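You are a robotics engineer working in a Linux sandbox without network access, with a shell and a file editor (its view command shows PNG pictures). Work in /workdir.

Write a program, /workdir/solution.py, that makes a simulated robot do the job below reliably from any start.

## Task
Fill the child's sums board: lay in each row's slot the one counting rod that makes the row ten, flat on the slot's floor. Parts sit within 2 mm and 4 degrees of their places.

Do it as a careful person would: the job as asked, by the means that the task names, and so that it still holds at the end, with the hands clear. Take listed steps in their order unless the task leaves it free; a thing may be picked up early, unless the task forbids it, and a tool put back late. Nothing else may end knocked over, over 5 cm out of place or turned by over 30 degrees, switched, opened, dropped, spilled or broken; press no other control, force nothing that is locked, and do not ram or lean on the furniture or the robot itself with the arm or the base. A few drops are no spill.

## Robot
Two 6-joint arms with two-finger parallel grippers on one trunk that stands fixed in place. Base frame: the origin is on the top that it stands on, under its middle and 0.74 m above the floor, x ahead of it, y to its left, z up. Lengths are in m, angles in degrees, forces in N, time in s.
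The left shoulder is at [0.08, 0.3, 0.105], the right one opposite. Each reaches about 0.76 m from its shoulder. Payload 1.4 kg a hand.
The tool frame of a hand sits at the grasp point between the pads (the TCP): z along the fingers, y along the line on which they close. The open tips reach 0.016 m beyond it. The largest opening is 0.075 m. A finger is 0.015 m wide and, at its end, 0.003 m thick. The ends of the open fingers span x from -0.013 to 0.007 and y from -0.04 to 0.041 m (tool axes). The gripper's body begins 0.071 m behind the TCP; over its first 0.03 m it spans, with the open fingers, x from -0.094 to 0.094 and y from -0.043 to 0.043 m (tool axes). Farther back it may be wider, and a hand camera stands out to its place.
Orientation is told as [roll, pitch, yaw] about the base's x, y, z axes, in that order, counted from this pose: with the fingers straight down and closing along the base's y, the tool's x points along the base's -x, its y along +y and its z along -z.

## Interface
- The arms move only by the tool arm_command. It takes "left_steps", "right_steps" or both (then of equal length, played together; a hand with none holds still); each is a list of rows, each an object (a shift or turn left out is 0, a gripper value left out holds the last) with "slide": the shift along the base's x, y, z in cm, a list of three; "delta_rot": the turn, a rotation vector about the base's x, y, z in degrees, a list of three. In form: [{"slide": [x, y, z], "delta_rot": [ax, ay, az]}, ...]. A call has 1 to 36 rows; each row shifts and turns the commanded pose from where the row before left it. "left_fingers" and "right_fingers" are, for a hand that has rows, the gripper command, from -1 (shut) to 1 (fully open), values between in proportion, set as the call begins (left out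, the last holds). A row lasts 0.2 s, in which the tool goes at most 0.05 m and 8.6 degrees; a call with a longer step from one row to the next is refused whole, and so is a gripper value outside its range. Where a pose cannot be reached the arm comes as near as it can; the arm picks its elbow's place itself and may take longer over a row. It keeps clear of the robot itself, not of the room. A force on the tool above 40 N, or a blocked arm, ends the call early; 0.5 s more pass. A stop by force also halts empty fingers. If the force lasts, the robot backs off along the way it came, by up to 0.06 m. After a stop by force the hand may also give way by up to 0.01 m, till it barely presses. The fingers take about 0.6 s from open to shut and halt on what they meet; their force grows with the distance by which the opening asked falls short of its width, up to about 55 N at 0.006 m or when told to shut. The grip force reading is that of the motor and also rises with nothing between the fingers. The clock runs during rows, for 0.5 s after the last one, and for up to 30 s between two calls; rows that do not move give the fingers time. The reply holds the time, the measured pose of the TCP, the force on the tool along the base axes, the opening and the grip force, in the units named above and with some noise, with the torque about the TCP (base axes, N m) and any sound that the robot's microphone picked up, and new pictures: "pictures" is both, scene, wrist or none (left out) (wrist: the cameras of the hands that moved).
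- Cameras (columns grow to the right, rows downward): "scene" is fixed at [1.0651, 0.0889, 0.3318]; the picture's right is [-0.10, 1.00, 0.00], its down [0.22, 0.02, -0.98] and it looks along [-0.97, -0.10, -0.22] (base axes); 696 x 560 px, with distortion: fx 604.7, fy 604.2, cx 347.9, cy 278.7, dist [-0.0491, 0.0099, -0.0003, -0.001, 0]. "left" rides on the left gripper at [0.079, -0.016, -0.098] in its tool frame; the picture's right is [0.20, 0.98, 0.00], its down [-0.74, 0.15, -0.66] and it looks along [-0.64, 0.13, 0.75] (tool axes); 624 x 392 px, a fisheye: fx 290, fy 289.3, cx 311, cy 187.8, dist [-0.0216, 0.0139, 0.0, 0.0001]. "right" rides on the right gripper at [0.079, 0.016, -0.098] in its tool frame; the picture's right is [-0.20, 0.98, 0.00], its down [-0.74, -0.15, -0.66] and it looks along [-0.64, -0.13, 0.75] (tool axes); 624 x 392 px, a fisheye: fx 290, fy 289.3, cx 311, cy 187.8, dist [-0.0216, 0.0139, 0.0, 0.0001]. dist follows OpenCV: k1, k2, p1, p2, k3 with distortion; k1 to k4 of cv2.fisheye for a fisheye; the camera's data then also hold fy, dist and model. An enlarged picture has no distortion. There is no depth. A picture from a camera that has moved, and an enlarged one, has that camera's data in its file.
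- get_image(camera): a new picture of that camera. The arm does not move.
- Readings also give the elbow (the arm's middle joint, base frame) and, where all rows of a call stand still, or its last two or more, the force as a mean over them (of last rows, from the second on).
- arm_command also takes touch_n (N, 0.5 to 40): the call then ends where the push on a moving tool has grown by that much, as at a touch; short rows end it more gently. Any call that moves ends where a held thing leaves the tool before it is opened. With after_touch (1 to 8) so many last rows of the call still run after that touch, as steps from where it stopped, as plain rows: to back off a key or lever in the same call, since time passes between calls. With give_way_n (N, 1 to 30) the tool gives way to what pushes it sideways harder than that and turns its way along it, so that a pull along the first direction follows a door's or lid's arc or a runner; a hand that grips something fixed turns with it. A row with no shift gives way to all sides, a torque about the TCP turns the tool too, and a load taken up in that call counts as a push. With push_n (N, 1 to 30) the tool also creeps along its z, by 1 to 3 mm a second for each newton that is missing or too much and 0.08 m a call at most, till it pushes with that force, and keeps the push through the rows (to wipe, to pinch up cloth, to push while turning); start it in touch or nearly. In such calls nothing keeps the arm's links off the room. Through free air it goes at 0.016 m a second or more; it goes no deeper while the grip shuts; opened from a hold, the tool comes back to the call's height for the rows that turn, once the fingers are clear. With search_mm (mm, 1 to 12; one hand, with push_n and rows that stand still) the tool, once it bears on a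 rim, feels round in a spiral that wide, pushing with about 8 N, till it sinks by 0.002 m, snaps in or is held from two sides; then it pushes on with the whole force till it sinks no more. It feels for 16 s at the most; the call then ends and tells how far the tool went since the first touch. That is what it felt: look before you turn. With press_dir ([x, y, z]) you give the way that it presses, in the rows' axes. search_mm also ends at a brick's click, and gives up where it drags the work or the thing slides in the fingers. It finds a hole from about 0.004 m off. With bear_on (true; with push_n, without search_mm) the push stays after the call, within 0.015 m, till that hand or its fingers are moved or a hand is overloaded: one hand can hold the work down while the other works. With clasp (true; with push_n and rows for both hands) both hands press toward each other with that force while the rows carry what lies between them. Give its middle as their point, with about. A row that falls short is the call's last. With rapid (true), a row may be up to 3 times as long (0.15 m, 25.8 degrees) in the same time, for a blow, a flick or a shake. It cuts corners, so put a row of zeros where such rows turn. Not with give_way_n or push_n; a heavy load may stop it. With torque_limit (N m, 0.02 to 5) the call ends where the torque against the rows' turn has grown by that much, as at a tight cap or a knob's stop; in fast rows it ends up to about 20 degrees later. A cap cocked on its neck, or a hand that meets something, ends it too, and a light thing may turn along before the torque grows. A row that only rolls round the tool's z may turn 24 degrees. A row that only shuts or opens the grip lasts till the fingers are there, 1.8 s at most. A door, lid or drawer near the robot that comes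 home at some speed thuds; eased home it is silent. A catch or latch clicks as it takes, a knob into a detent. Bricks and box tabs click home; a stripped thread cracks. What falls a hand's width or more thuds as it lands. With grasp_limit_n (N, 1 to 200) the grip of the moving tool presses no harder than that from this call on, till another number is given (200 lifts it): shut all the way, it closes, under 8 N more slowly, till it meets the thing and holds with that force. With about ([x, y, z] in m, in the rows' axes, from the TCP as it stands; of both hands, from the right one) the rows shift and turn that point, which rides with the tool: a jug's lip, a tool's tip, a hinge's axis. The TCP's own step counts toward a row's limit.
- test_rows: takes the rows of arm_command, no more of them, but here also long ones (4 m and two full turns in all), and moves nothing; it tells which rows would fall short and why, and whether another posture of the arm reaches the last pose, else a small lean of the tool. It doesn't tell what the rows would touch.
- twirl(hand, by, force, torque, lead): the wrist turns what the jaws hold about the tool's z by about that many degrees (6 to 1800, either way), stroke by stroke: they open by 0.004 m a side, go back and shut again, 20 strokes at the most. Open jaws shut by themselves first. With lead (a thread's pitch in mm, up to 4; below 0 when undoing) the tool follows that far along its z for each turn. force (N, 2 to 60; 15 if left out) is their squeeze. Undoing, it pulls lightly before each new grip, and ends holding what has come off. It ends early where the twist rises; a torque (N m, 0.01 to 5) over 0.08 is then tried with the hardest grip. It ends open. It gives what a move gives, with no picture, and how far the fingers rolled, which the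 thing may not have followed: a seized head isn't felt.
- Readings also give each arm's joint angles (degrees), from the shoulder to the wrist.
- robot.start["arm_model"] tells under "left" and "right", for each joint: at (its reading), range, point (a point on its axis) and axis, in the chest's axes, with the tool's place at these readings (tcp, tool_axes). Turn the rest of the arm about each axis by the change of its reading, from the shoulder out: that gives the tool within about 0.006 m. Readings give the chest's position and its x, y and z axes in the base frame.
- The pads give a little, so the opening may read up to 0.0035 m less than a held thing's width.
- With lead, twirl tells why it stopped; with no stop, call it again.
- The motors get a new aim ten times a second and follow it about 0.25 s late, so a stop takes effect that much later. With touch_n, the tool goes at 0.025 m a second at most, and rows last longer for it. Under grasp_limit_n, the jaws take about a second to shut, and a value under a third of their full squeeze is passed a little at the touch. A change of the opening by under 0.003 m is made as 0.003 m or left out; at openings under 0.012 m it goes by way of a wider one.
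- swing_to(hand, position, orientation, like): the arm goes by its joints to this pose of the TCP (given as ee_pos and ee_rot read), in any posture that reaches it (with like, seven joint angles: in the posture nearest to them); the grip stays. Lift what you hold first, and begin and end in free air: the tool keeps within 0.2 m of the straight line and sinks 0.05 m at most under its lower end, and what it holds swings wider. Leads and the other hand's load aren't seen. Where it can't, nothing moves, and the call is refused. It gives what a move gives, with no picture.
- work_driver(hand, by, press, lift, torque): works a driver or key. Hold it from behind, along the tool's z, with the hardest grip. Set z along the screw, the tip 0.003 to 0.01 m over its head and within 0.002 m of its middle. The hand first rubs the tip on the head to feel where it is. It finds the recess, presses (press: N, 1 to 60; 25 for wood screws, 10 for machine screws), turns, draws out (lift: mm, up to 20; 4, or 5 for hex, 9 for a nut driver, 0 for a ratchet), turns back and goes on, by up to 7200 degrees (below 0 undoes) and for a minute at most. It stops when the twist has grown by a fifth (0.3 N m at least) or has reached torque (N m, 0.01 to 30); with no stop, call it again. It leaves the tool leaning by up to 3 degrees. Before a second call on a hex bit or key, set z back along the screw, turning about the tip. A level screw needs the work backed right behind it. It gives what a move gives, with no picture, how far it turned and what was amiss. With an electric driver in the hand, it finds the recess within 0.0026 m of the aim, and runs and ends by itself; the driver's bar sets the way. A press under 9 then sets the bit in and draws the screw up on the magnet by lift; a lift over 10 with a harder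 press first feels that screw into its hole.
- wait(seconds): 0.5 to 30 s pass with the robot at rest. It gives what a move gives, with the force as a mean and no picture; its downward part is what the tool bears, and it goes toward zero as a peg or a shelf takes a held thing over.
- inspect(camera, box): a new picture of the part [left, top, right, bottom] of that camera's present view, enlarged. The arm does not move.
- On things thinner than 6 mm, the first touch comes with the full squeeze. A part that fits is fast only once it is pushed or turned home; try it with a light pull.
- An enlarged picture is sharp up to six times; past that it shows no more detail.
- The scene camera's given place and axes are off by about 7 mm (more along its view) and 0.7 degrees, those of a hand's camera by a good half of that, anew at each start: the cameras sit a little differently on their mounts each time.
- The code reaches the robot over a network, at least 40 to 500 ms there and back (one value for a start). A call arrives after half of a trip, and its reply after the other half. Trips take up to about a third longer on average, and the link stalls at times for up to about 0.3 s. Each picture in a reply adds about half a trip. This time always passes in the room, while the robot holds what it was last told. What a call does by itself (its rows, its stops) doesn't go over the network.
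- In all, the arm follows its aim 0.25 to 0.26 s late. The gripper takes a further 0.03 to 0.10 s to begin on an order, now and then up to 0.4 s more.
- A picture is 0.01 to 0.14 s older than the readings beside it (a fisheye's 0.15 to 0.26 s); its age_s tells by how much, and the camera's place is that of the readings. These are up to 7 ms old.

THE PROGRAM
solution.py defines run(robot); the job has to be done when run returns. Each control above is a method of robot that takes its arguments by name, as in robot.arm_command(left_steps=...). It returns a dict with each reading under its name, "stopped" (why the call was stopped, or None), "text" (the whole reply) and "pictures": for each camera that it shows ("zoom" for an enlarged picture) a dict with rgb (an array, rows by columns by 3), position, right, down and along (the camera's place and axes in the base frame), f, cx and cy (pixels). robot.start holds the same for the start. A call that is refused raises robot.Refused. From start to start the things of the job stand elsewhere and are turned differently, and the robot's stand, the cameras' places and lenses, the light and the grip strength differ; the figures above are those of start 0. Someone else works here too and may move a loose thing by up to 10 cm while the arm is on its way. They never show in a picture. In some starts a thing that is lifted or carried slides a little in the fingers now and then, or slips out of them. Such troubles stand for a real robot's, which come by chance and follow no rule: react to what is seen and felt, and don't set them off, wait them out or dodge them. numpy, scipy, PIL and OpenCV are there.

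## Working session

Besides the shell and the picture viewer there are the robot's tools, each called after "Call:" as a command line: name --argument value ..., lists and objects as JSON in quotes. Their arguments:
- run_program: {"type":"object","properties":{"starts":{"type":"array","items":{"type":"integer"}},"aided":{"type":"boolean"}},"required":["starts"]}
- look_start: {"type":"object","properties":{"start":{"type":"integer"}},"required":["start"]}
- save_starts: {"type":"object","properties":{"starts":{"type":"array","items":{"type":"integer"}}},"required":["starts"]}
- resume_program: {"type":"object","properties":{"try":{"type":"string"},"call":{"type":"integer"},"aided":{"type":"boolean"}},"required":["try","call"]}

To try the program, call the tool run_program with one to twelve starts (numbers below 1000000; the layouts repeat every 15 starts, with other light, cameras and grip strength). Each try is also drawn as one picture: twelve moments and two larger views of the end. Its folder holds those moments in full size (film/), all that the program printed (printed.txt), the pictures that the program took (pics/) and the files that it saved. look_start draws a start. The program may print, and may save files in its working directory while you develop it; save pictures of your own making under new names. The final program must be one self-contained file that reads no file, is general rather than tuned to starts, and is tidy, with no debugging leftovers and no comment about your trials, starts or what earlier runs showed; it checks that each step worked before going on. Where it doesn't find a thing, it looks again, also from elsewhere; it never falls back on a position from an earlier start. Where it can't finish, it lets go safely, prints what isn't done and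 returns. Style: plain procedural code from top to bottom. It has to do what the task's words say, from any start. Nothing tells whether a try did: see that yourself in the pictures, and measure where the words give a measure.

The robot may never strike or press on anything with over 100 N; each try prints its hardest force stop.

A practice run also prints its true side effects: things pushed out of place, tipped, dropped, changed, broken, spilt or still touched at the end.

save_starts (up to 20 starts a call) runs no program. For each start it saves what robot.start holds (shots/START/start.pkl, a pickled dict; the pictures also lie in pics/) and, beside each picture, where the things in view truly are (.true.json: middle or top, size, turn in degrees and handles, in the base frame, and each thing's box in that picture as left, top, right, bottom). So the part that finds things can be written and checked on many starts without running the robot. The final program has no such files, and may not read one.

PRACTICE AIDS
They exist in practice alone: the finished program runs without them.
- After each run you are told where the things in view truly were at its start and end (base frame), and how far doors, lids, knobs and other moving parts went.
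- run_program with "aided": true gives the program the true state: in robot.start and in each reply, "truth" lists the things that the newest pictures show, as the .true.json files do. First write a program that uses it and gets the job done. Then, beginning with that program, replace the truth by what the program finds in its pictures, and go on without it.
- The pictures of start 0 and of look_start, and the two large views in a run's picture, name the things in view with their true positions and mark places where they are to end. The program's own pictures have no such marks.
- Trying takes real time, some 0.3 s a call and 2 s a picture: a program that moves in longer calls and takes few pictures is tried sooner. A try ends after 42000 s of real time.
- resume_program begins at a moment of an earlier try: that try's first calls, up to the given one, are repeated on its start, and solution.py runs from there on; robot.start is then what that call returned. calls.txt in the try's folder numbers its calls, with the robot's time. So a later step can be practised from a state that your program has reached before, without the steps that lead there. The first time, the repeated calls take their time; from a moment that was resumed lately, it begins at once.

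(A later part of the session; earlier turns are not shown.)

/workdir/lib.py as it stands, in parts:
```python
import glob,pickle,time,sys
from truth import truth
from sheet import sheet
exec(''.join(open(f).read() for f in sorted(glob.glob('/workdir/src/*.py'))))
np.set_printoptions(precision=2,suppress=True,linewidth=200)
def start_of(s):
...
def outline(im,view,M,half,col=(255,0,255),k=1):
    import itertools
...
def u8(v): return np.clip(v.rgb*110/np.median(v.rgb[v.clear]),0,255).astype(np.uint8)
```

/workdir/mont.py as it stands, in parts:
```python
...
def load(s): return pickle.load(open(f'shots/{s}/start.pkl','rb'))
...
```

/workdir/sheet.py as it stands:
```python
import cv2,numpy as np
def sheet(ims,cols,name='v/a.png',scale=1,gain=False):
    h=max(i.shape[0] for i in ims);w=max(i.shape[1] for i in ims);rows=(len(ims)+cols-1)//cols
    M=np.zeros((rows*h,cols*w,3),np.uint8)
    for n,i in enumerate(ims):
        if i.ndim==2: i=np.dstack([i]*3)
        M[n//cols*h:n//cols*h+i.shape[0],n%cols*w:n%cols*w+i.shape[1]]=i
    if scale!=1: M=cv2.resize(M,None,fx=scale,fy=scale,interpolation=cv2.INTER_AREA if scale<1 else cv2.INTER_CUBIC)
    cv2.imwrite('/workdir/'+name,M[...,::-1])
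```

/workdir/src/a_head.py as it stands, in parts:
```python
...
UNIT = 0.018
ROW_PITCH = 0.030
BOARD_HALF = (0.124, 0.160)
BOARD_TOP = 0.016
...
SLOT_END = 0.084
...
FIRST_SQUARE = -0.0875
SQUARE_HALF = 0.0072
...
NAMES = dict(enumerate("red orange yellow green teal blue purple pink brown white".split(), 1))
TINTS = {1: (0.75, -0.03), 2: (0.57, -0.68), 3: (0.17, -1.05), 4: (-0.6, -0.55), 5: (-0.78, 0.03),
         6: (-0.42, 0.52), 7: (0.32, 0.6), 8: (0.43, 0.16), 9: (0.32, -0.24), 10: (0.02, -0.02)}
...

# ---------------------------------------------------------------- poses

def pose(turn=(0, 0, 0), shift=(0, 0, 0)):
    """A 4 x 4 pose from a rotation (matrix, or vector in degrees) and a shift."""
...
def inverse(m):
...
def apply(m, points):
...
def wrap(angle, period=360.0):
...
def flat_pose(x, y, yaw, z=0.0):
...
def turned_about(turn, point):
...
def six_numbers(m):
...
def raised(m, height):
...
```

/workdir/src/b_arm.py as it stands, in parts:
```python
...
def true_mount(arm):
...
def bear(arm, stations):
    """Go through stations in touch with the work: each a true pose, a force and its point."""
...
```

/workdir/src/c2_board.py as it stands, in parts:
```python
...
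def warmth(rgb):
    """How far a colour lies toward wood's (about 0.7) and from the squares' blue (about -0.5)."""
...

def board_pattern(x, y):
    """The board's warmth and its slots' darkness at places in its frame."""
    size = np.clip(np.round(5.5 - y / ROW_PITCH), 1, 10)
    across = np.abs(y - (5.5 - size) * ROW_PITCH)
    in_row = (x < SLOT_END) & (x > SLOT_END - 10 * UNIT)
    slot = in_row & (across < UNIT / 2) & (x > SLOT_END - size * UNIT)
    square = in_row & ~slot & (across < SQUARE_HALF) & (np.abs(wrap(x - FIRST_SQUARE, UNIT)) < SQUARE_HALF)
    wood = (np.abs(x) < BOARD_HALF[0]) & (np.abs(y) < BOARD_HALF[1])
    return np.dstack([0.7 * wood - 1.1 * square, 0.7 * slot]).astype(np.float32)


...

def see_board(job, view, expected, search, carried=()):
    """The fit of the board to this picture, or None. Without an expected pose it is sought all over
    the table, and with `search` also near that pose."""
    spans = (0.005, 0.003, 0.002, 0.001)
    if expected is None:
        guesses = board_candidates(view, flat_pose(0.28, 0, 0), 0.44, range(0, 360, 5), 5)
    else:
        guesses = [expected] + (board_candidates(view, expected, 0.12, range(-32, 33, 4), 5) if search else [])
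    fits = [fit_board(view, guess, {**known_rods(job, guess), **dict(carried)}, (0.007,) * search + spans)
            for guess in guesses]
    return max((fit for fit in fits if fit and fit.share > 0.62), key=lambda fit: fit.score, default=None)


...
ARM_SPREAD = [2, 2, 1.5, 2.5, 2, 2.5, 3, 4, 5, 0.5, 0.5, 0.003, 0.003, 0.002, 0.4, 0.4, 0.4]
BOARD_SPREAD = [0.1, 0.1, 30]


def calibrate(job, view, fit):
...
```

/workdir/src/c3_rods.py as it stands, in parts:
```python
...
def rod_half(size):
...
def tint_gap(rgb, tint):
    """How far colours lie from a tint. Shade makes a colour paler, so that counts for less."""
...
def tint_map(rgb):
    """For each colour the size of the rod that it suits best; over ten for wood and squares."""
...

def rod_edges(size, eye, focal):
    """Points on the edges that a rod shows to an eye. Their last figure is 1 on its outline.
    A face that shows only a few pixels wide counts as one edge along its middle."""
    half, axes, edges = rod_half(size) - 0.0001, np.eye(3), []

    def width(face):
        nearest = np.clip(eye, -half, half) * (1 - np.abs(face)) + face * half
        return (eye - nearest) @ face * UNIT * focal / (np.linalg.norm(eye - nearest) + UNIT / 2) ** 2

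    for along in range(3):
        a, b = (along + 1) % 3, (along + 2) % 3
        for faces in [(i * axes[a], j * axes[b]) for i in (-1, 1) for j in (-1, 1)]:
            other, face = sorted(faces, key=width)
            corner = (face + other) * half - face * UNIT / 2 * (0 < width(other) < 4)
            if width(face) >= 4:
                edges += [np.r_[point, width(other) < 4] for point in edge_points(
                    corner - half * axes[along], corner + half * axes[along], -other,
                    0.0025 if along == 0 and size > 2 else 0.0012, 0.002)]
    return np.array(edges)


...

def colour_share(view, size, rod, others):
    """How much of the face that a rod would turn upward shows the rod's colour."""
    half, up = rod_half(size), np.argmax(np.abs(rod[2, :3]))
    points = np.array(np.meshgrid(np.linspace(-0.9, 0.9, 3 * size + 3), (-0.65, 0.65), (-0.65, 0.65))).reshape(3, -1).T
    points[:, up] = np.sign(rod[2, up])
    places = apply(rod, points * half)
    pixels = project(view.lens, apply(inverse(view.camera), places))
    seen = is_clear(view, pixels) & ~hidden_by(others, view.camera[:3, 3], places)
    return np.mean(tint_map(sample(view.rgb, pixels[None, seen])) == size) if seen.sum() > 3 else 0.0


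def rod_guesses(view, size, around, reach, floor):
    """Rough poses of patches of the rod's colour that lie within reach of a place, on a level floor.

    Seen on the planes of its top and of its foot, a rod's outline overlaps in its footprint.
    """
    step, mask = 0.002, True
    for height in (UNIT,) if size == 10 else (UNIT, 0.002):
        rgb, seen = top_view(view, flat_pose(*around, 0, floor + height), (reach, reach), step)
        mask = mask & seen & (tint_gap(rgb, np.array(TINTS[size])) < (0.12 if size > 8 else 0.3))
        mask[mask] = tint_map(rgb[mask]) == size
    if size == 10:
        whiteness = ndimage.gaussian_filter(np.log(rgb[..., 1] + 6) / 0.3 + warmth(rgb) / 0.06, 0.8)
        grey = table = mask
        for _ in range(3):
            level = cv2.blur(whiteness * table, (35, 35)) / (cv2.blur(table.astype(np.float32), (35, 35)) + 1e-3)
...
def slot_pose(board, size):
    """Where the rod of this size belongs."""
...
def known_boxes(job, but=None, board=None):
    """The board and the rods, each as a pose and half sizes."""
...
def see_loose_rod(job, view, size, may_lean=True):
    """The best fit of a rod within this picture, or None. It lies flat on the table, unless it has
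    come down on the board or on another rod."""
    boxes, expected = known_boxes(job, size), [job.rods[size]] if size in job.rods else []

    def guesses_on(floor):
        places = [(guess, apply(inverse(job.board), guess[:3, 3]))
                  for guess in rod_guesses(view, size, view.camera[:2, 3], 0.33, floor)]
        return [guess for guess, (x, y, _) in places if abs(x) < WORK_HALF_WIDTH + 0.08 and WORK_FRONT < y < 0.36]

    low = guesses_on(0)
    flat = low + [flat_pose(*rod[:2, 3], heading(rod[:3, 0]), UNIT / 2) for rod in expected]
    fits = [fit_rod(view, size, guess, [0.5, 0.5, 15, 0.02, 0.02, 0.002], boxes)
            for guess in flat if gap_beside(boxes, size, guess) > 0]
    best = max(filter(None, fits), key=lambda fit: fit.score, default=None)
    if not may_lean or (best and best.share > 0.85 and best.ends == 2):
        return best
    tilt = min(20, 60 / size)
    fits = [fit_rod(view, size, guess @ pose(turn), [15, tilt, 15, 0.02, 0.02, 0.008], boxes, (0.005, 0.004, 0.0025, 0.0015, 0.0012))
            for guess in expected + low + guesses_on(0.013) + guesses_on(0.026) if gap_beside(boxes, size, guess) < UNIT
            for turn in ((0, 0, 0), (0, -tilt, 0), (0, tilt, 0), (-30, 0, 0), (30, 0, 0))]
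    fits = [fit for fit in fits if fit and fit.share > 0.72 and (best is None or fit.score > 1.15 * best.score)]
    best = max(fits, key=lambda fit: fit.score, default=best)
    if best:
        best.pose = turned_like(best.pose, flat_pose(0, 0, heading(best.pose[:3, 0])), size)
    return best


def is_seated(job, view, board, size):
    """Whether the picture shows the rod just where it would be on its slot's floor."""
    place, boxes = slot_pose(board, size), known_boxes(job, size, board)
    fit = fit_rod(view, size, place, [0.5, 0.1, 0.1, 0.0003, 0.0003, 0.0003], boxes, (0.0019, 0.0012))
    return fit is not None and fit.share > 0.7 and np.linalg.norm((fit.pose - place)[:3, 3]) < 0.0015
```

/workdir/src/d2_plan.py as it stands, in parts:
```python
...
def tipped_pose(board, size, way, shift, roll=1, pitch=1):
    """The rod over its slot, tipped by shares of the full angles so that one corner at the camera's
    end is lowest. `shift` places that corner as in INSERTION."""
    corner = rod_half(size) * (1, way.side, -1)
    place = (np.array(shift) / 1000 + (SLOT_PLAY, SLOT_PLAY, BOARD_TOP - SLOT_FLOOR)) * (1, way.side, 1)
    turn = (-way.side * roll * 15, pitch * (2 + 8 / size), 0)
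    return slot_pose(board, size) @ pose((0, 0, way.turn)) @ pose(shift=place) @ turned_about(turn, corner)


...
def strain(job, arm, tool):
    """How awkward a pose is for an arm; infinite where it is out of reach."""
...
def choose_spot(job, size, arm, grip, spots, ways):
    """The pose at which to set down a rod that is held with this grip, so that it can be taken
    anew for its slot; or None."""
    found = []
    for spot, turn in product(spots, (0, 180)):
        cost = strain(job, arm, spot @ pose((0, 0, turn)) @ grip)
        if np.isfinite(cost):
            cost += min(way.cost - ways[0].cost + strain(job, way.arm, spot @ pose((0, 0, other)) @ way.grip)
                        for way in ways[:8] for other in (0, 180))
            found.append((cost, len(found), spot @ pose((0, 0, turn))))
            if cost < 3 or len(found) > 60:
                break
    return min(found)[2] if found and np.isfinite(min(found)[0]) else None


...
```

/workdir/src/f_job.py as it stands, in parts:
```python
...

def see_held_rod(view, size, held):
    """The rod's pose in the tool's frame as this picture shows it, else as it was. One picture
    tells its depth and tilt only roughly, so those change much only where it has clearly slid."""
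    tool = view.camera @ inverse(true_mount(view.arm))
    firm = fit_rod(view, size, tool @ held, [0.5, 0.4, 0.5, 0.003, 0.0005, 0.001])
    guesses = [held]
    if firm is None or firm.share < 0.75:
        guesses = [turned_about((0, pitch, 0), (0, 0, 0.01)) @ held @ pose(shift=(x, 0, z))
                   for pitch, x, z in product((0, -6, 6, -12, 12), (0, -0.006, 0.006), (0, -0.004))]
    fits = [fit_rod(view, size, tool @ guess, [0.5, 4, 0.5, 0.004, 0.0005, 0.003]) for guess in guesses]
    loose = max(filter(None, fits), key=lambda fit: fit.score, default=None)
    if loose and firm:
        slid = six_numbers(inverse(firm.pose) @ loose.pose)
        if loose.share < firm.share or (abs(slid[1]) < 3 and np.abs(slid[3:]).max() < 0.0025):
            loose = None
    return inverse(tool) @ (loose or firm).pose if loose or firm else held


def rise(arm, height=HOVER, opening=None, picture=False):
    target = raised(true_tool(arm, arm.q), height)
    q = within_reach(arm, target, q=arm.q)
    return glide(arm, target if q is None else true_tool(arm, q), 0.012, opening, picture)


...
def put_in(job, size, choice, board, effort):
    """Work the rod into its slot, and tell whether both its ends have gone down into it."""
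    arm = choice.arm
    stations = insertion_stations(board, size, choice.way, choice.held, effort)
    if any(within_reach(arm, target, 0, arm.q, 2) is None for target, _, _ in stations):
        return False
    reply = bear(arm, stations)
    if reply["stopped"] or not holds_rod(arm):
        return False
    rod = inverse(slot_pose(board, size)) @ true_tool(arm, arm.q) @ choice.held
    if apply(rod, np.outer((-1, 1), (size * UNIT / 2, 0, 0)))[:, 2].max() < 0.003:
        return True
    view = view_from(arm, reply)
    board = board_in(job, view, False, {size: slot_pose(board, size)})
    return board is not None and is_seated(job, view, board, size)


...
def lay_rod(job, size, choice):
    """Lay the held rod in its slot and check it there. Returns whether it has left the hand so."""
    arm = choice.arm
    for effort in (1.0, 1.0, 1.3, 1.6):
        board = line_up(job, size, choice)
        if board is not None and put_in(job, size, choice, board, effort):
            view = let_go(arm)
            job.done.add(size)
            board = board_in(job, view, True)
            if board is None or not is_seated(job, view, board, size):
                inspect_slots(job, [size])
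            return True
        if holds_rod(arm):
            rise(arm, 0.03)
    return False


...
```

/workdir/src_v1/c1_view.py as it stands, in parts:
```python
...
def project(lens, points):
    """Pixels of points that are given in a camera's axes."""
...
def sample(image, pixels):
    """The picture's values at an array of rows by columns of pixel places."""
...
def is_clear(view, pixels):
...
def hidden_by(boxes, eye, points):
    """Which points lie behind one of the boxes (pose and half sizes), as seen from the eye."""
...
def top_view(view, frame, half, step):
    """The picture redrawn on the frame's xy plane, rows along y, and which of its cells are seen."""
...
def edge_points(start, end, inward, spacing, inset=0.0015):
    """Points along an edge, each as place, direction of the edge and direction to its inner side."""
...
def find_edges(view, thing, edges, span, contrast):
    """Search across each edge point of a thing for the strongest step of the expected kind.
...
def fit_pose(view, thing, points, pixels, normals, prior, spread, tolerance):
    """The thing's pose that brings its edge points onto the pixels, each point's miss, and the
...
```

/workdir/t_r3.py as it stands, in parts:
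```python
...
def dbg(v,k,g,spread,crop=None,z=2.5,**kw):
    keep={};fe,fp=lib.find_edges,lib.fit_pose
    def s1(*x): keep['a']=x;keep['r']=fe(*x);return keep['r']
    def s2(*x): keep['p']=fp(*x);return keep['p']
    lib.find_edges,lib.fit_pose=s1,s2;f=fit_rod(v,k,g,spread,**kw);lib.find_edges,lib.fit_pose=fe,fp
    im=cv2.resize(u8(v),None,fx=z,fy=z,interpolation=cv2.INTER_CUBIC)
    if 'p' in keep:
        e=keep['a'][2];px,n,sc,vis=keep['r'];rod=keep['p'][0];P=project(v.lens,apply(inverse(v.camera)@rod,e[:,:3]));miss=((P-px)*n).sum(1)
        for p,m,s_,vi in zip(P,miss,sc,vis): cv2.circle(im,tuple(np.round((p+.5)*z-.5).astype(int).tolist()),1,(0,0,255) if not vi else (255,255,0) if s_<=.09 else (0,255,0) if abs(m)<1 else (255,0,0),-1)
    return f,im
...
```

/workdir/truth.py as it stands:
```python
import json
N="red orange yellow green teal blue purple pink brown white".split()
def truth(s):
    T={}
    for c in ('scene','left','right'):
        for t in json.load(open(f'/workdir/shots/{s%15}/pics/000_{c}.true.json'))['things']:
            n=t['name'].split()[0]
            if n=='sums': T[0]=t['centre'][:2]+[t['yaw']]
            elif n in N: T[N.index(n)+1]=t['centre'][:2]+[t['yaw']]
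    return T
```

View /workdir/v/a.png

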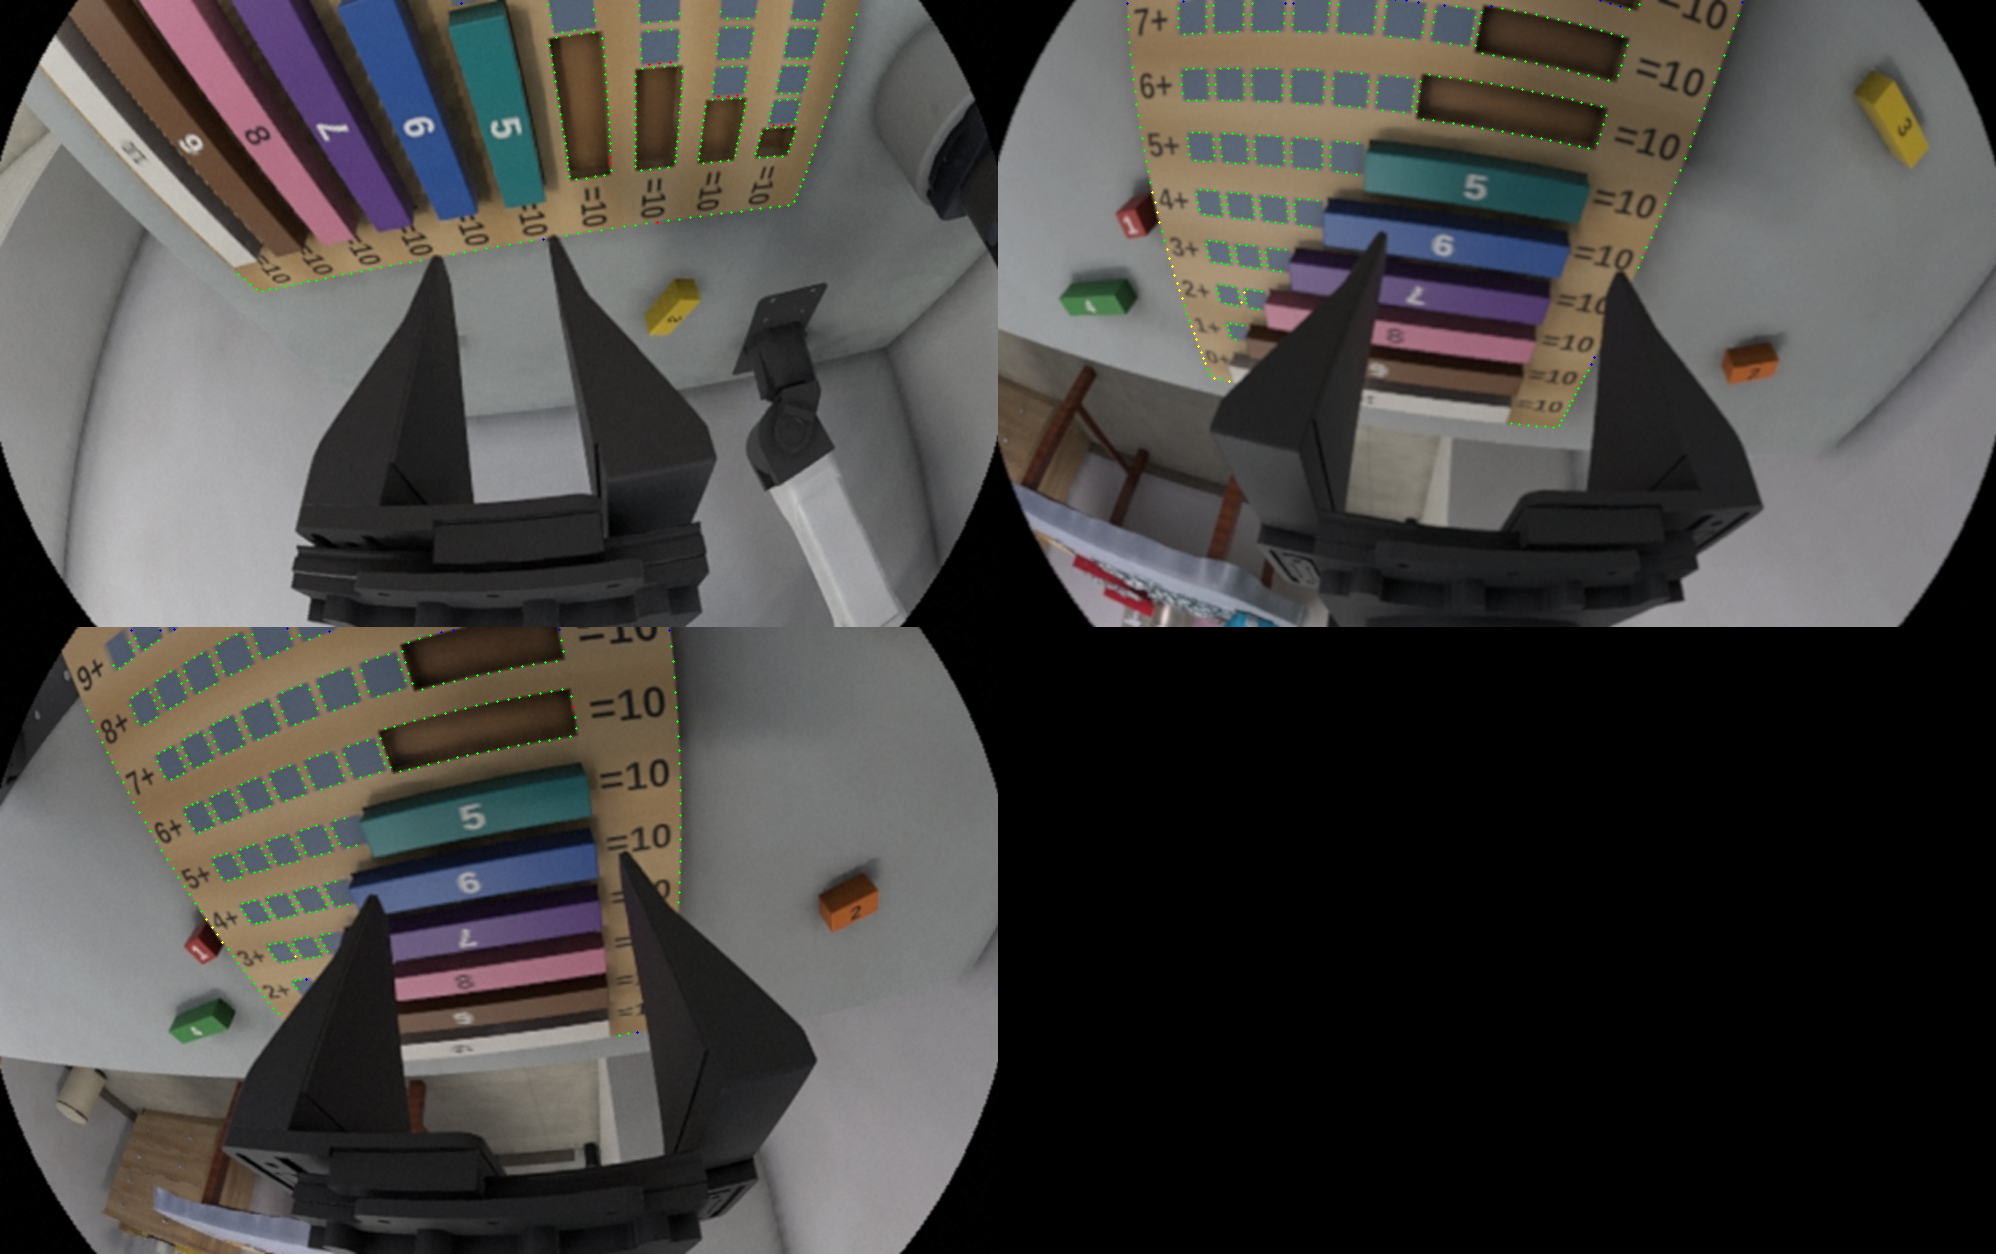

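```bash
cd /workdir && cat t_rods2.py && python t_rods2.py 2>&1 | tail -15 && python - <<'EOF'
p='/workdir/src/c2_board.py'; s=open(p).read()
old=s[s.index('def board_pattern'):s.index('def see_board')]
new='''def board_pattern(x, y, filled):
    """The board's warmth and its slots' darkness at places in its frame, and which of these places
    tell something: those on and just round the board that no rod in a slot covers."""
    size = np.clip(np.round(5.5 - y / ROW_PITCH), 1, 10)
    across = np.abs(y - (5.5 - size) * ROW_PITCH)
    in_row = (x < SLOT_END) & (x > SLOT_END - 10 * UNIT)
    slot = in_row & (across < UNIT / 2) & (x > SLOT_END - size * UNIT)
    square = in_row & ~slot & (across < SQUARE_HALF) & (np.abs(wrap(x - FIRST_SQUARE, UNIT)) < SQUARE_HALF)
    beyond = np.maximum(np.abs(x) - BOARD_HALF[0], np.abs(y) - BOARD_HALF[1])
    covered = np.isin(size, list(filled)) & (np.abs(x - SLOT_END + size * UNIT / 2) < size * UNIT / 2 + 0.008)
    pattern = np.dstack([0.7 * (beyond < 0) - 1.1 * square, 0.7 * slot]) * ~covered[..., None]
    return pattern.astype(np.float32), ((beyond < 0.012) & ~covered).astype(np.float32)


def board_candidates(view, around, reach, angles, filled):
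    """A few poses near a given one at which the board's pattern matches the picture best."""
    step, half = 0.004, 0.224
    rgb, seen = top_view(view, raised(around, BOARD_TOP), (half + reach, half + reach), step)
    warm = np.clip(warmth(rgb), -0.5, 0.7)
    bright = np.log(rgb[..., 1] + 6)
    dark = np.clip(ndimage.grey_closing(bright, size=(7, 7)) - bright, 0, 0.7) * (warm > 0.35)
    shown = (np.dstack([warm, dark]) * seen[..., None]).astype(np.float32)
    x, y = np.meshgrid(*[np.arange(-half, half + step / 2, step)] * 2)
    found = []
    for angle in angles:
        c, s = np.cos(np.radians(angle)), np.sin(np.radians(angle))
        pattern, telling = board_pattern(c * x + s * y, c * y - s * x, filled)
        pattern = cv2.GaussianBlur(pattern, (0, 0), 0.8)
        score = (2 * cv2.matchTemplate(shown, pattern, cv2.TM_CCORR)
                 - 0.7 * cv2.matchTemplate(seen.astype(np.float32), (pattern ** 2).sum(2), cv2.TM_CCORR)
                 - 0.3 * cv2.matchTemplate((shown ** 2).sum(2), telling, cv2.TM_CCORR))
        peaks = (score == ndimage.maximum_filter(score, 5)) & (score >= score.max() - 0.2 * abs(score.max()))
        found += [(score[i, j], j * step - reach, i * step - reach, angle) for i, j in np.argwhere(peaks)[:50]]
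    chosen = []
    for _, x, y, angle in sorted(found, reverse=True):
        if len(chosen) < 6 and all(np.hypot(x - a, y - b) > 0.012 or abs(angle - c) > 8 for a, b, c in chosen):
            chosen.append((x, y, angle))
    return [around @ flat_pose(*place) for place in chosen]


'''
s=s.replace(old,new)
s=s.replace('''        guesses = board_candidates(view, flat_pose(0.28, 0, 0), 0.44, range(0, 360, 5), 5)
    else:
        guesses = [expected] + (board_candidates(view, expected, 0.12, range(-32, 33, 4), 5) if search else [])
''','''        guesses = board_candidates(view, flat_pose(0.28, 0, 0), 0.44, range(0, 360, 5), job.done)
    elif search:
        guesses = [expected @ flat_pose(x, y, 0) for x, y in product((0, -0.009, 0.009), repeat=2)]
        guesses += board_candidates(view, expected, 0.12, range(-32, 33, 4), job.done)
    else:
        guesses = [expected]
''')
open(p,'w').write(s)

p='/workdir/src/c3_rods.py'; s=open(p).read()
old=s[s.index('def rod_edges'):s.index('def colour_share')]
new='''def rod_edges(size, rod, view):
    """Points on the edges that a rod shows. Their last figure is 1 on those that stand out most:
    its outline, or the rim of its top if it is white. On the outline, a face that shows only a few
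    pixels wide counts as one edge along its middle."""
    half, axes, edges = rod_half(size) - 0.0001, np.eye(3), []
    eye = apply(inverse(rod), view.camera[:3, 3])

    def width(face):
        sight = eye - np.clip(eye, -half, half) * (1 - np.abs(face)) - face * half
        return sight @ face * UNIT * view.lens["f"] / (np.linalg.norm(sight) + UNIT / 2) ** 2

    for along, i, j in product(range(3), (-1, 1), (-1, 1)):
        other, face = sorted((i * axes[(along + 1) % 3], j * axes[(along + 2) % 3]), key=width)
        corner, plain = (face + other) * half, width(other) < 4
        if size == WHITE:
            plain = max(face @ rod[2, :3], other @ rod[2, :3]) > 0.7
        elif 0 < width(other) < 4:
            corner = corner - face * UNIT / 2
        if width(face) >= 4:
            spacing = 0.0025 if along == 0 and size > 2 else 0.0012
            ends = corner - half * axes[along], corner + half * axes[along]
            edges += [np.r_[point, plain] for point in edge_points(*ends, -other, spacing, 0.002)]
    return np.array(edges)


def in_sight(view, places, boxes):
    pixels = project(view.lens, apply(inverse(view.camera), places))
    return is_clear(view, pixels) & ~hidden_by(boxes, view.camera[:3, 3], places)


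def fit_rod(view, size, guess, spread, boxes=(), spans=(0.004, 0.0025, 0.0012), held=None):
    """Fit a rod to its edges. Returns its pose, the share of the visible edge points that agree,
    the number of its ends that were seen, and a score; or None where the picture denies it.
    A rod between the fingers is drawn toward the pose `held`, and its sides count for little."""
    rod, tint = guess, np.array(TINTS[size])

    def contrast(outside, inside):
        gap = tint_gap(inside, tint)
        step = np.log((inside.sum(-1) + 18) / (outside.sum(-1) + 18))
        step = np.maximum(step, -0.5 * step).clip(0, 0.6)
        return (edges[:, 9:10] * (tint_gap(outside, tint) - gap) + step) * np.exp(-(gap / 0.35) ** 4)

    for span in spans:
        edges = rod_edges(size, rod, view)
        edges = edges[in_sight(view, apply(rod, edges[:, :3]), boxes) & ((edges[:, 9] > 0) | (span < 0.002))]
        if len(edges) < 14:
            return None
        pixels, normals, score, visible = find_edges(view, rod, edges, span, contrast)
        good = visible & (score > 0.09)
        if good.sum() < 14:
            return None
        across = (np.abs(edges[:, 3]) < 0.5) & (np.abs(edges[:, 3:6] @ rod[2, :3]) < 0.7)
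        normals[~across] *= 1 if held is None else 0.3
        rod, miss, _ = fit_pose(view, rod, edges[good, :3], pixels[good], normals[good],
                                guess if held is None else held, spread, max(1.0, 600 * span))
    good[good] = np.abs(miss) < np.where(np.abs(edges[good, 3]) < 0.5, 2.0, 1.3)
    weight = visible * np.where(edges[:, 9] > 0, 1.0, 0.4)
    ends = [across & visible & (side * edges[:, 0] > 0) for side in (-1, 1)]
    end_shares = [good[end].sum() / min(end.sum(), 12) for end in ends if end.sum() >= 5]
    share = weight[good].sum() / weight.sum()
    if share < 0.55 or (min if held is None else max)(end_shares, default=0) < 0.5:
        return None
    return Record(pose=rod, share=share, ends=sum(part >= 0.5 for part in end_shares),
                  score=share ** 3 * weight[good].sum())


'''
s=s.replace(old,new)
old=s[s.index('def colour_share'):s.index('def rod_guesses')]
new='''def has_colour(view, size, fit, boxes):
    """Whether enough of a fitted rod's top shows its colour. Shade and sheen may spoil most of it,
    so less is asked where the edges leave no doubt."""
    up = np.argmax(np.abs(fit.pose[2, :3]))
    points = np.array(list(product(np.linspace(-0.9, 0.9, 3 * size + 3), (-0.65, 0.65), (-0.65, 0.65))))
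    points[:, up] = np.sign(fit.pose[2, up])
    places = apply(fit.pose, points * rod_half(size))
    pixels = project(view.lens, apply(inverse(view.camera), places[in_sight(view, places, boxes)]))
    needed = 0.2 if fit.share > 0.85 and fit.ends == 2 else 0.5
    return len(pixels) > 3 and np.mean(tint_map(sample(view.rgb, pixels[None])) == size) >= needed


'''
s=s.replace(old,new)
s=s.replace('if size == 10','if size == WHITE')
s=s.replace('''    best = max(filter(None, fits), key=lambda fit: fit.score, default=None)
    if not may_lean''','''    fits = [fit for fit in fits if fit and has_colour(view, size, fit, boxes)]
    best = max(fits, key=lambda fit: fit.score, default=None)
    if not may_lean''')
s=s.replace('''    fits = [fit for fit in fits if fit and fit.share > 0.72 and (best is None or fit.score > 1.15 * best.score)]
''','''    fits = [fit for fit in fits if fit and fit.share > 0.72 and (best is None or fit.score > 1.15 * best.score)
            and has_colour(view, size, fit, boxes)]
''')
old=s[s.index('def is_seated'):]
new='''def is_seated(job, view, board, size):
    """Whether the picture shows the rod's top just where it is when the rod lies on its slot's floor.
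    Each end of the top and each half of its sides must be found there, as far as they can be seen."""
    rod, (x, y, z) = slot_pose(board, size), rod_half(size)
    lines = [((side * x, -y, z), (side * x, y, z), (-side, 0, 0)) for side in (-1, 1)]
    lines += [((0, side * y, z), (end * x, side * y, z), (0, -side, 0)) for side, end in product((-1, 1), repeat=2)]

    def contrast(outside, inside):
        own = np.log(inside[:, -1:] + 12)
        return np.linalg.norm(np.log(outside + 12) - own, axis=-1).clip(0, 0.3) - np.linalg.norm(
            np.log(inside + 12) - own, axis=-1)

    shares = []
    for line in lines:
        edges = np.array(edge_points(*line, 0.0012))
        places = apply(rod, edges[:, :3])
        pixels, normals, score, visible = find_edges(view, rod, edges, 0.0025, contrast)
        visible &= in_sight(view, places, known_boxes(job, size, board))
        local = apply(inverse(view.camera), places)
        miss = np.abs(((project(view.lens, local) - pixels) * normals).sum(1))
        agree = (score > 0.05) & (miss < 0.7 + 0.0006 * view.lens["f"] / np.linalg.norm(local, axis=1))
        shares.append(agree[visible].mean() if visible.sum() >= 4 else np.nan)
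    return bool(np.isnan(shares).sum() <= 2 and np.isfinite(shares[:2]).any() and np.nanmin(shares) >= 0.5)


'''
s=s.replace(old,new)
open(p,'w').write(s)

p='/workdir/src/a_head.py'; s=open(p).read()
s=s.replace("TINTS = {1:","WHITE = 10\nTINTS = {1:",1)
old=s[s.index('AIM = '):s.index('# ---------------------------------------------------------------- poses')]
new='''AIM = (-6, -6, 5)
AIM_TOLERANCE = np.array([3, 2, 0.8, 0.0022, 0.002, 0.004])
INSERTION = [((-6, -6, -6), 1, 1, (0, 0, 0), 1),     # dip the corner into the slot
             ((-6, -6, -3), 1, 1, (0, 0, -5), 1),
             ((1, -6, -3), 1, 1, (4.2, 0, -5), 1),   # slide to the end wall
             ((1, -6, -3), 1, 0, (3, 0, -6), 0),     # lower the other end
             ((0, 1, -5), 1, 0, (1, 3.7, -5), 0),    # slide to the side wall
             ((0, 0, -7), 0, 0, (0, 2, -8), 0),      # roll flat onto the floor
             ((0, 0, -12), 0, 0, (0, 0, 0), 0)]      # ease off


'''
s=s.replace(old,new)
open(p,'w').write(s)
p='/workdir/src/d2_plan.py'; s=open(p).read()
s=s.replace("pitch * (2 + 8 / size)","pitch * (2 + 12 / size)")
s=s.replace('''            cost += min(way.cost - ways[0].cost + strain(job, way.arm, spot @ pose((0, 0, other)) @ way.grip)
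                        for way in ways[:8] for other in (0, 180))
''','''            cost += min((way.cost - ways[0].cost + strain(job, way.arm, spot @ pose((0, 0, other)) @ way.grip)
                         for way, other in product(ways[:8], (0, 180))), default=0)
''')
open(p,'w').write(s)

p='/workdir/src/f_job.py'; s=open(p).read()
old=s[s.index('def see_held_rod'):s.index('def rise')]
new='''def see_held_rod(view, size, held):
    """The rod's pose in the tool's frame as this picture shows it, else as it was. It is also
    sought where it would be had it slid."""
    tool = view.camera @ inverse(true_mount(view.arm))
    fits = []
    for x, z in product((0, -0.005, 0.005, -0.01, 0.01), (0, -0.005)):
        guess = tool @ held @ pose(shift=(x, 0, z))
        fit = fit_rod(view, size, guess, [0.3, 1.0, 0.3, 0.005, 0.0003, 0.0015], held=tool @ held)
        if fit:
            slid = np.linalg.norm((fit.pose - tool @ held)[:3, 3]) > 0.002
            fits.append((fit.share * (0.9 if slid else 1), -len(fits), fit.pose))
    return inverse(tool) @ max(fits)[2] if fits else held


'''
s=s.replace(old,new)
s=s.replace('''    reply = bear(arm, stations)
''','''    reply = bear(arm, stations)
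    job.doubt[34:, 34:] += np.diag(np.square(BOARD_SLIDE))
''')
s=s.replace("(1.0, 1.0, 1.3, 1.6)","(1.0, 1.0, 1.15, 1.3)")
open(p,'w').write(s)
p='/workdir/src/c2_board.py'; s=open(p).read()
s=s.replace("BOARD_SPREAD = [0.1, 0.1, 30]\n","BOARD_SPREAD = [0.1, 0.1, 30]\nBOARD_SLIDE = [0.002, 0.002, 0.4]\n")
open(p,'w').write(s)
EOF
sed -i 's/fit_rod(v,k,g,spread,\*\*kw)/fit_rod(v,k,g,spread,**kw)/' t_r3.py; echo ---; python t_rods2.py 2>&1 | tail -15
```

```text
from lib import *
import lib
VS=pickle.load(open('views.pkl','rb'))
CASES=[]
for s,(B,V) in VS.items():
    T=truth(s);W=B@inverse(flat_pose(*T[0]))
    for tag,v,r in V:
        if tag[0]=='slot': continue
        for k in NAMES if tag[0]=='survey' else [tag[1]]:
            CASES.append((tag[0],v,k,rod_guesses(v,k,v.camera[:2,3],.33,0),W@flat_pose(*T[k],UNIT/2)))
def ev():
    R={'rod':[],'survey':[]};bad=0
    for tag,v,k,gs,M in CASES:
        f=max(filter(None,(fit_rod(v,k,g,[.5,.5,15,.02,.02,.003]) for g in gs)),key=lambda f:f.score,default=None)
        if f:
            d=inverse(M)@f.pose
            if np.linalg.norm(d[:2,3])>.012: bad+=1
            else: R[tag].append((f.share,d[2,3]*1e3,np.linalg.norm(d[:2,3])*1e3))
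    return bad,[(t,len(x),np.mean(x,0).round(2),np.std(x,0).round(2)) for t,x in R.items()]
if __name__=='__main__':
  print(*ev())
4 [('rod', 59, array([ 0.97, -0.24,  2.23]), array([0.06, 0.75, 1.23])), ('survey', 125, array([ 0.95, -0.34,  2.06]), array([0.09, 0.56, 1.15]))]
---
9 [('rod', 59, array([ 0.96, -0.13,  2.18]), array([0.06, 0.93, 1.21])), ('survey', 126, array([ 0.96, -0.29,  2.  ]), array([0.08, 0.5 , 1.15]))]
```

```bash
cd /workdir && cat > t_seat.py <<'EOF'
from lib import *
import lib,collections
R=collections.defaultdict(list)
for run in sys.argv[1:]:
  C=pickle.load(open(f'cap_{run}.pkl','rb'))
  for n,i,a,r in C:
    if n=='is_seated':
        job,v,B,k=a;ok=is_seated(job,v,B,k);S=slot_pose(B,k);e=apply(inverse(S),v.camera[:3,3]);side='side' if abs(e[1])/e[2]>.3 else 'top'
        R[side,'true'].append(ok)
        if not ok: print('NO',run,i,k,side,r)
        if not ok: continue
        h=rod_half(k);p=np.degrees(np.arcsin(.007/(k*UNIT)))
        F={'end+':pose(shift=(.002,0,0))@turned_about((0,-p,0),(-h[0],0,-h[2])),'end-':pose(shift=(-.002,0,0))@turned_about((0,p,0),(h[0],0,-h[2])),
           'roll+':pose(shift=(0,.003,0))@turned_about((23,0,0),(0,-h[1],-h[2])),'roll-':pose(shift=(0,-.003,0))@turned_about((-23,0,0),(0,h[1],-h[2])),'top':pose(shift=(.002,.002,.007)),'top2':pose(shift=(-.002,-.002,.007))}
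        for nm,D in F.items():
            B2=S@inverse(D)@inverse(S)@B
            x=is_seated(job,v,B2,k);R[side,nm].append(x)
            if x: print('  FP',run,i,k,side,nm)
for k,v in R.items(): print(k,sum(v),len(v))
EOF
python t_seat.py 012_start2 012_start14 &
cat > t_held.py <<'EOF'
from lib import *
for run in sys.argv[1:]:
  C=pickle.load(open(f'cap_{run}.pkl','rb'));k0=None
  for n,i,a,r in C:
    if n=='see_held_rod':
        v,k,h=a
        if k!=k0 or i>i0+8: cur=h0=h;print('\n',k,i,end=': ')
        k0,i0=k,i
        new=see_held_rod(v,k,cur);d=(six_numbers(inverse(h0)@new)*[1,1,1,1e3,1e3,1e3])[[1,3,5]]
        e=[np.round((six_numbers(inverse(new)@see_held_rod(v,k,new@pose(shift=s)))*1e3)[[3,5]]).astype(int).tolist() for s in((.007,0,0),(0,0,.005))] if cur is h0 else ''
        print('X' if new is cur else '',d.round(1),e,end=' ');cur=new
EOF
python t_held.py 012_start2 012_start14 > v/held.txt; wait; cut -c1-250 v/held.txt
```

```text
NO 012_start2 40 9 top True
  FP 012_start2 81 7 top end-
  FP 012_start2 124 4 top end-
NO 012_start2 168 1 side True
NO 012_start14 30 10 top False
  FP 012_start14 73 8 top top
NO 012_start14 198 5 top False
NO 012_start14 207 5 top False
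NO 012_start14 222 5 side True
NO 012_start14 283 1 side True
('top', 'true') 19 23
('top', 'end+') 0 19
('top', 'end-') 2 19
('top', 'roll+') 0 19
('top', 'roll-') 0 19
('top', 'top') 1 19
('top', 'top2') 0 19
('side', 'true') 27 30
('side', 'end+') 0 27
('side', 'end-') 0 27
('side', 'roll+') 0 27
('side', 'roll-') 0 27
('side', 'top') 0 27
('side', 'top2') 0 27

 10 18:  [ 0.2  2.6 -0.3] [[7, 0], [1, 4]]  [ 0.2  2.5 -0.4]   [-0.   2.7 -0.5]   [-0.3  2.8 -0.5]  
 9 33:  [-0.2 -0.6  0.3] [[0, 0], [1, 4]]  [-0.2 -0.5  0.4]   [-0.3 -0.5  0.4]  
 8 47:  [-0.  -0.7 -0.1] [[7, 0], [0, 5]]  [-0.1  0.  -0. ]   [-0.1  0.   0.1]   [-0.1  0.   0.1]  
 7 62:  [-0.  -0.4  0.1] [[0, 0], [-1, 5]]  [-0.  -0.4  0.2]   [-0.  -0.4  0.5]   [-0.  -0.4  0.6]   [-0.1 -0.5  0.7]   [-0.1 -0.6  0.8]   [-0.2 -0.7  0.9]   [-0.2 -0.7  1.1]   [-0.3 -0.7  1.2]   [-0.3 -0.8  1.3]   [-0.3 -0.8  1.4]   [-0.4 -0.7  1.5]
 6 88:  [-0.1 -0.2  0.3] [[0, 0], [1, 5]]  [-0.2 -0.2  0.5]   [-0.2 -0.1  0.5]  
 5 103:  [ 0.3 -0.4  0.9] [[0, 0], [1, 5]]  [ 0.4 -0.2  1.3]   [ 0.4 -0.2  1.4]   [ 0.3 -0.2  1.4]  
 4 117:  [ 0.1 -1.   0.3] [[0, 1], [2, 5]]  [ 0.1 -1.3  1. ]   [ 0.1 -0.6  1.3]  
 3 130:  [ 0.  -0.8 -0.1] [[0, 0], [2, 5]]  [ 0.2 -0.6  0. ]   [ 0.4 -0.6  0.1]  
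 2 143:  [0.3 0.  0.2] [[0, 0], [2, 5]]  [0.4 0.3 0.4]   [0.5 0.3 0.5]   [0.6 0.3 0.6]  
 1 158:  [-0.  -0.7 -0.1] [[0, 0], [3, 5]]  [-0.1 -0.7 -0.2]   [-0.  -0.5 -0.5]   [-0.  -0.8 -0.8]   [ 0.  -0.9 -1.2]  
 10 22:  [-0.1 -0.9  0.5] [[15, 0], [2, 4]]  [-0.6 -0.1  1.1]   [-0.8  0.4  1.3]   [-0.9  0.7  1.4]   [-1.   0.8  1.4]   [-1.   0.6  1.5]   [-1.1  0.8  1.5]   [-1.1  0.9  1.5]  
 9 47:  [-0.1 -0.2 -0.1] [[0, 0], [2, 4]]  [-0.4 -0.2 -0.1]   [-0.6  0.2  0.1]   [-0.8  0.2 -0. ]   [-0.8  0.2  0. ]  
 8 67:  [-0.1 -0.3 -0.4] [[0, 0], [1, 4]]  [-0.3 -0.2 -0.5]   [-0.5  0.  -0.5]   [-0.5 -0.1 -0.6]  
 7 119:  [-0.   0.3  0.2] [[7, 0], [1, 5]]  [-0.   0.4  0.4]  
 7 131:  [-0.1 -0.3  0.3] [[0, 0], [1, 5]]  [ 0.1 -0.1  0.5]   [ 0.2 -0.   0.4]   [ 0.2 -0.   0.4]   [ 0.3 -0.   0.5]  
 6 148:  [-0.1 -0.3  0.5] [[0, 0], [1, 5]]  [-0.2 -0.2  0.6]   [-0.3 -0.1  0.8]  
 5 192:  [ 0.3 -0.   0.6] [[1, 1], [3, 4]]  [0.7 0.3 1.2]   [0.7 0.6 1.5]   [0.7 0.6 1.6]   [0.6 0.4 1.5]   [0.5 0.5 1.5]   [0.5 0.5 1.5]   [0.5 0.5 1.5]   [0.5 0.5 1.4]   [ 0.  -0.4  2. ]   [-0.4  0.   2.4]   [-0.8  0.4  2.5]  
 4 229:  [0.2 0.1 0.1] [[0, 0], [2, 4]]  [0.3 0.2 0.2]   [0.2 0.2 0.3]   [0.2 0.2 0.4]  
 3 245:  [ 0.   0.1 -0.1] [[0, 0], [2, 5]]  [-0.   0.3  0.2]   [0.1 0.4 0.3]   [0.1 0.5 0.3]   [0.1 0.5 0.4]  
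 2 260:  [-0.  -0.4 -0.4] [[0, 0], [2, 5]]  [-0.2 -0.5 -0.5]   [-0.2 -0.3 -0.5]  
 1 274:  [ 0.  -0.2 -0.2] [[0, 0], [2, 5]]  [ 0.2 -0.4 -0.4]   [ 0.4 -0.5 -0.6]   [ 0.5 -0.6 -0.7]  
```

```bash
cd /workdir && cat > t_d.py <<'EOF'
from lib import *
import lib
ims=[]
for run,want in (('012_start2',[(40,9),(168,1)]),('012_start14',[(222,5),(283,1)])):
  C=pickle.load(open(f'cap_{run}.pkl','rb'))
  for n,i,a,r in C:
    if n=='is_seated' and (i,a[3]) in want:
        job,v,B,k=a;M=slot_pose(B,k);K=[];fe=lib.find_edges
        def s1(*x): r=fe(*x);K.append((x,r));return r
        lib.find_edges=s1;is_seated(job,v,B,k);lib.find_edges=fe
        z=4 if k>1 else 8;im=cv2.resize(u8(v),None,fx=z,fy=z,interpolation=cv2.INTER_CUBIC)
        for x,(px,nn,sc,vis) in K:
            P=project(v.lens,apply(inverse(v.camera)@M,x[2][:,:3]))
            for p,q,s_,vi in zip(P,px,sc,vis):
                cv2.circle(im,tuple(np.round((p+.5)*z-.5).astype(int).tolist()),1,(0,255,255),-1);cv2.circle(im,tuple(np.round((q+.5)*z-.5).astype(int).tolist()),2,(0,0,255) if not vi else (255,255,0) if s_<=.05 else (0,255,0),-1)
        c=project(v.lens,apply(inverse(v.camera),M[:3,3]))*z;x=int(max(c[0]-220,0));y=int(max(c[1]-(550 if k==9 else 300),0))
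        ims.append(im[y:y+900,x:x+440])
sheet(ims,4)
EOF
python t_d.py
```

```text
(no output)
```

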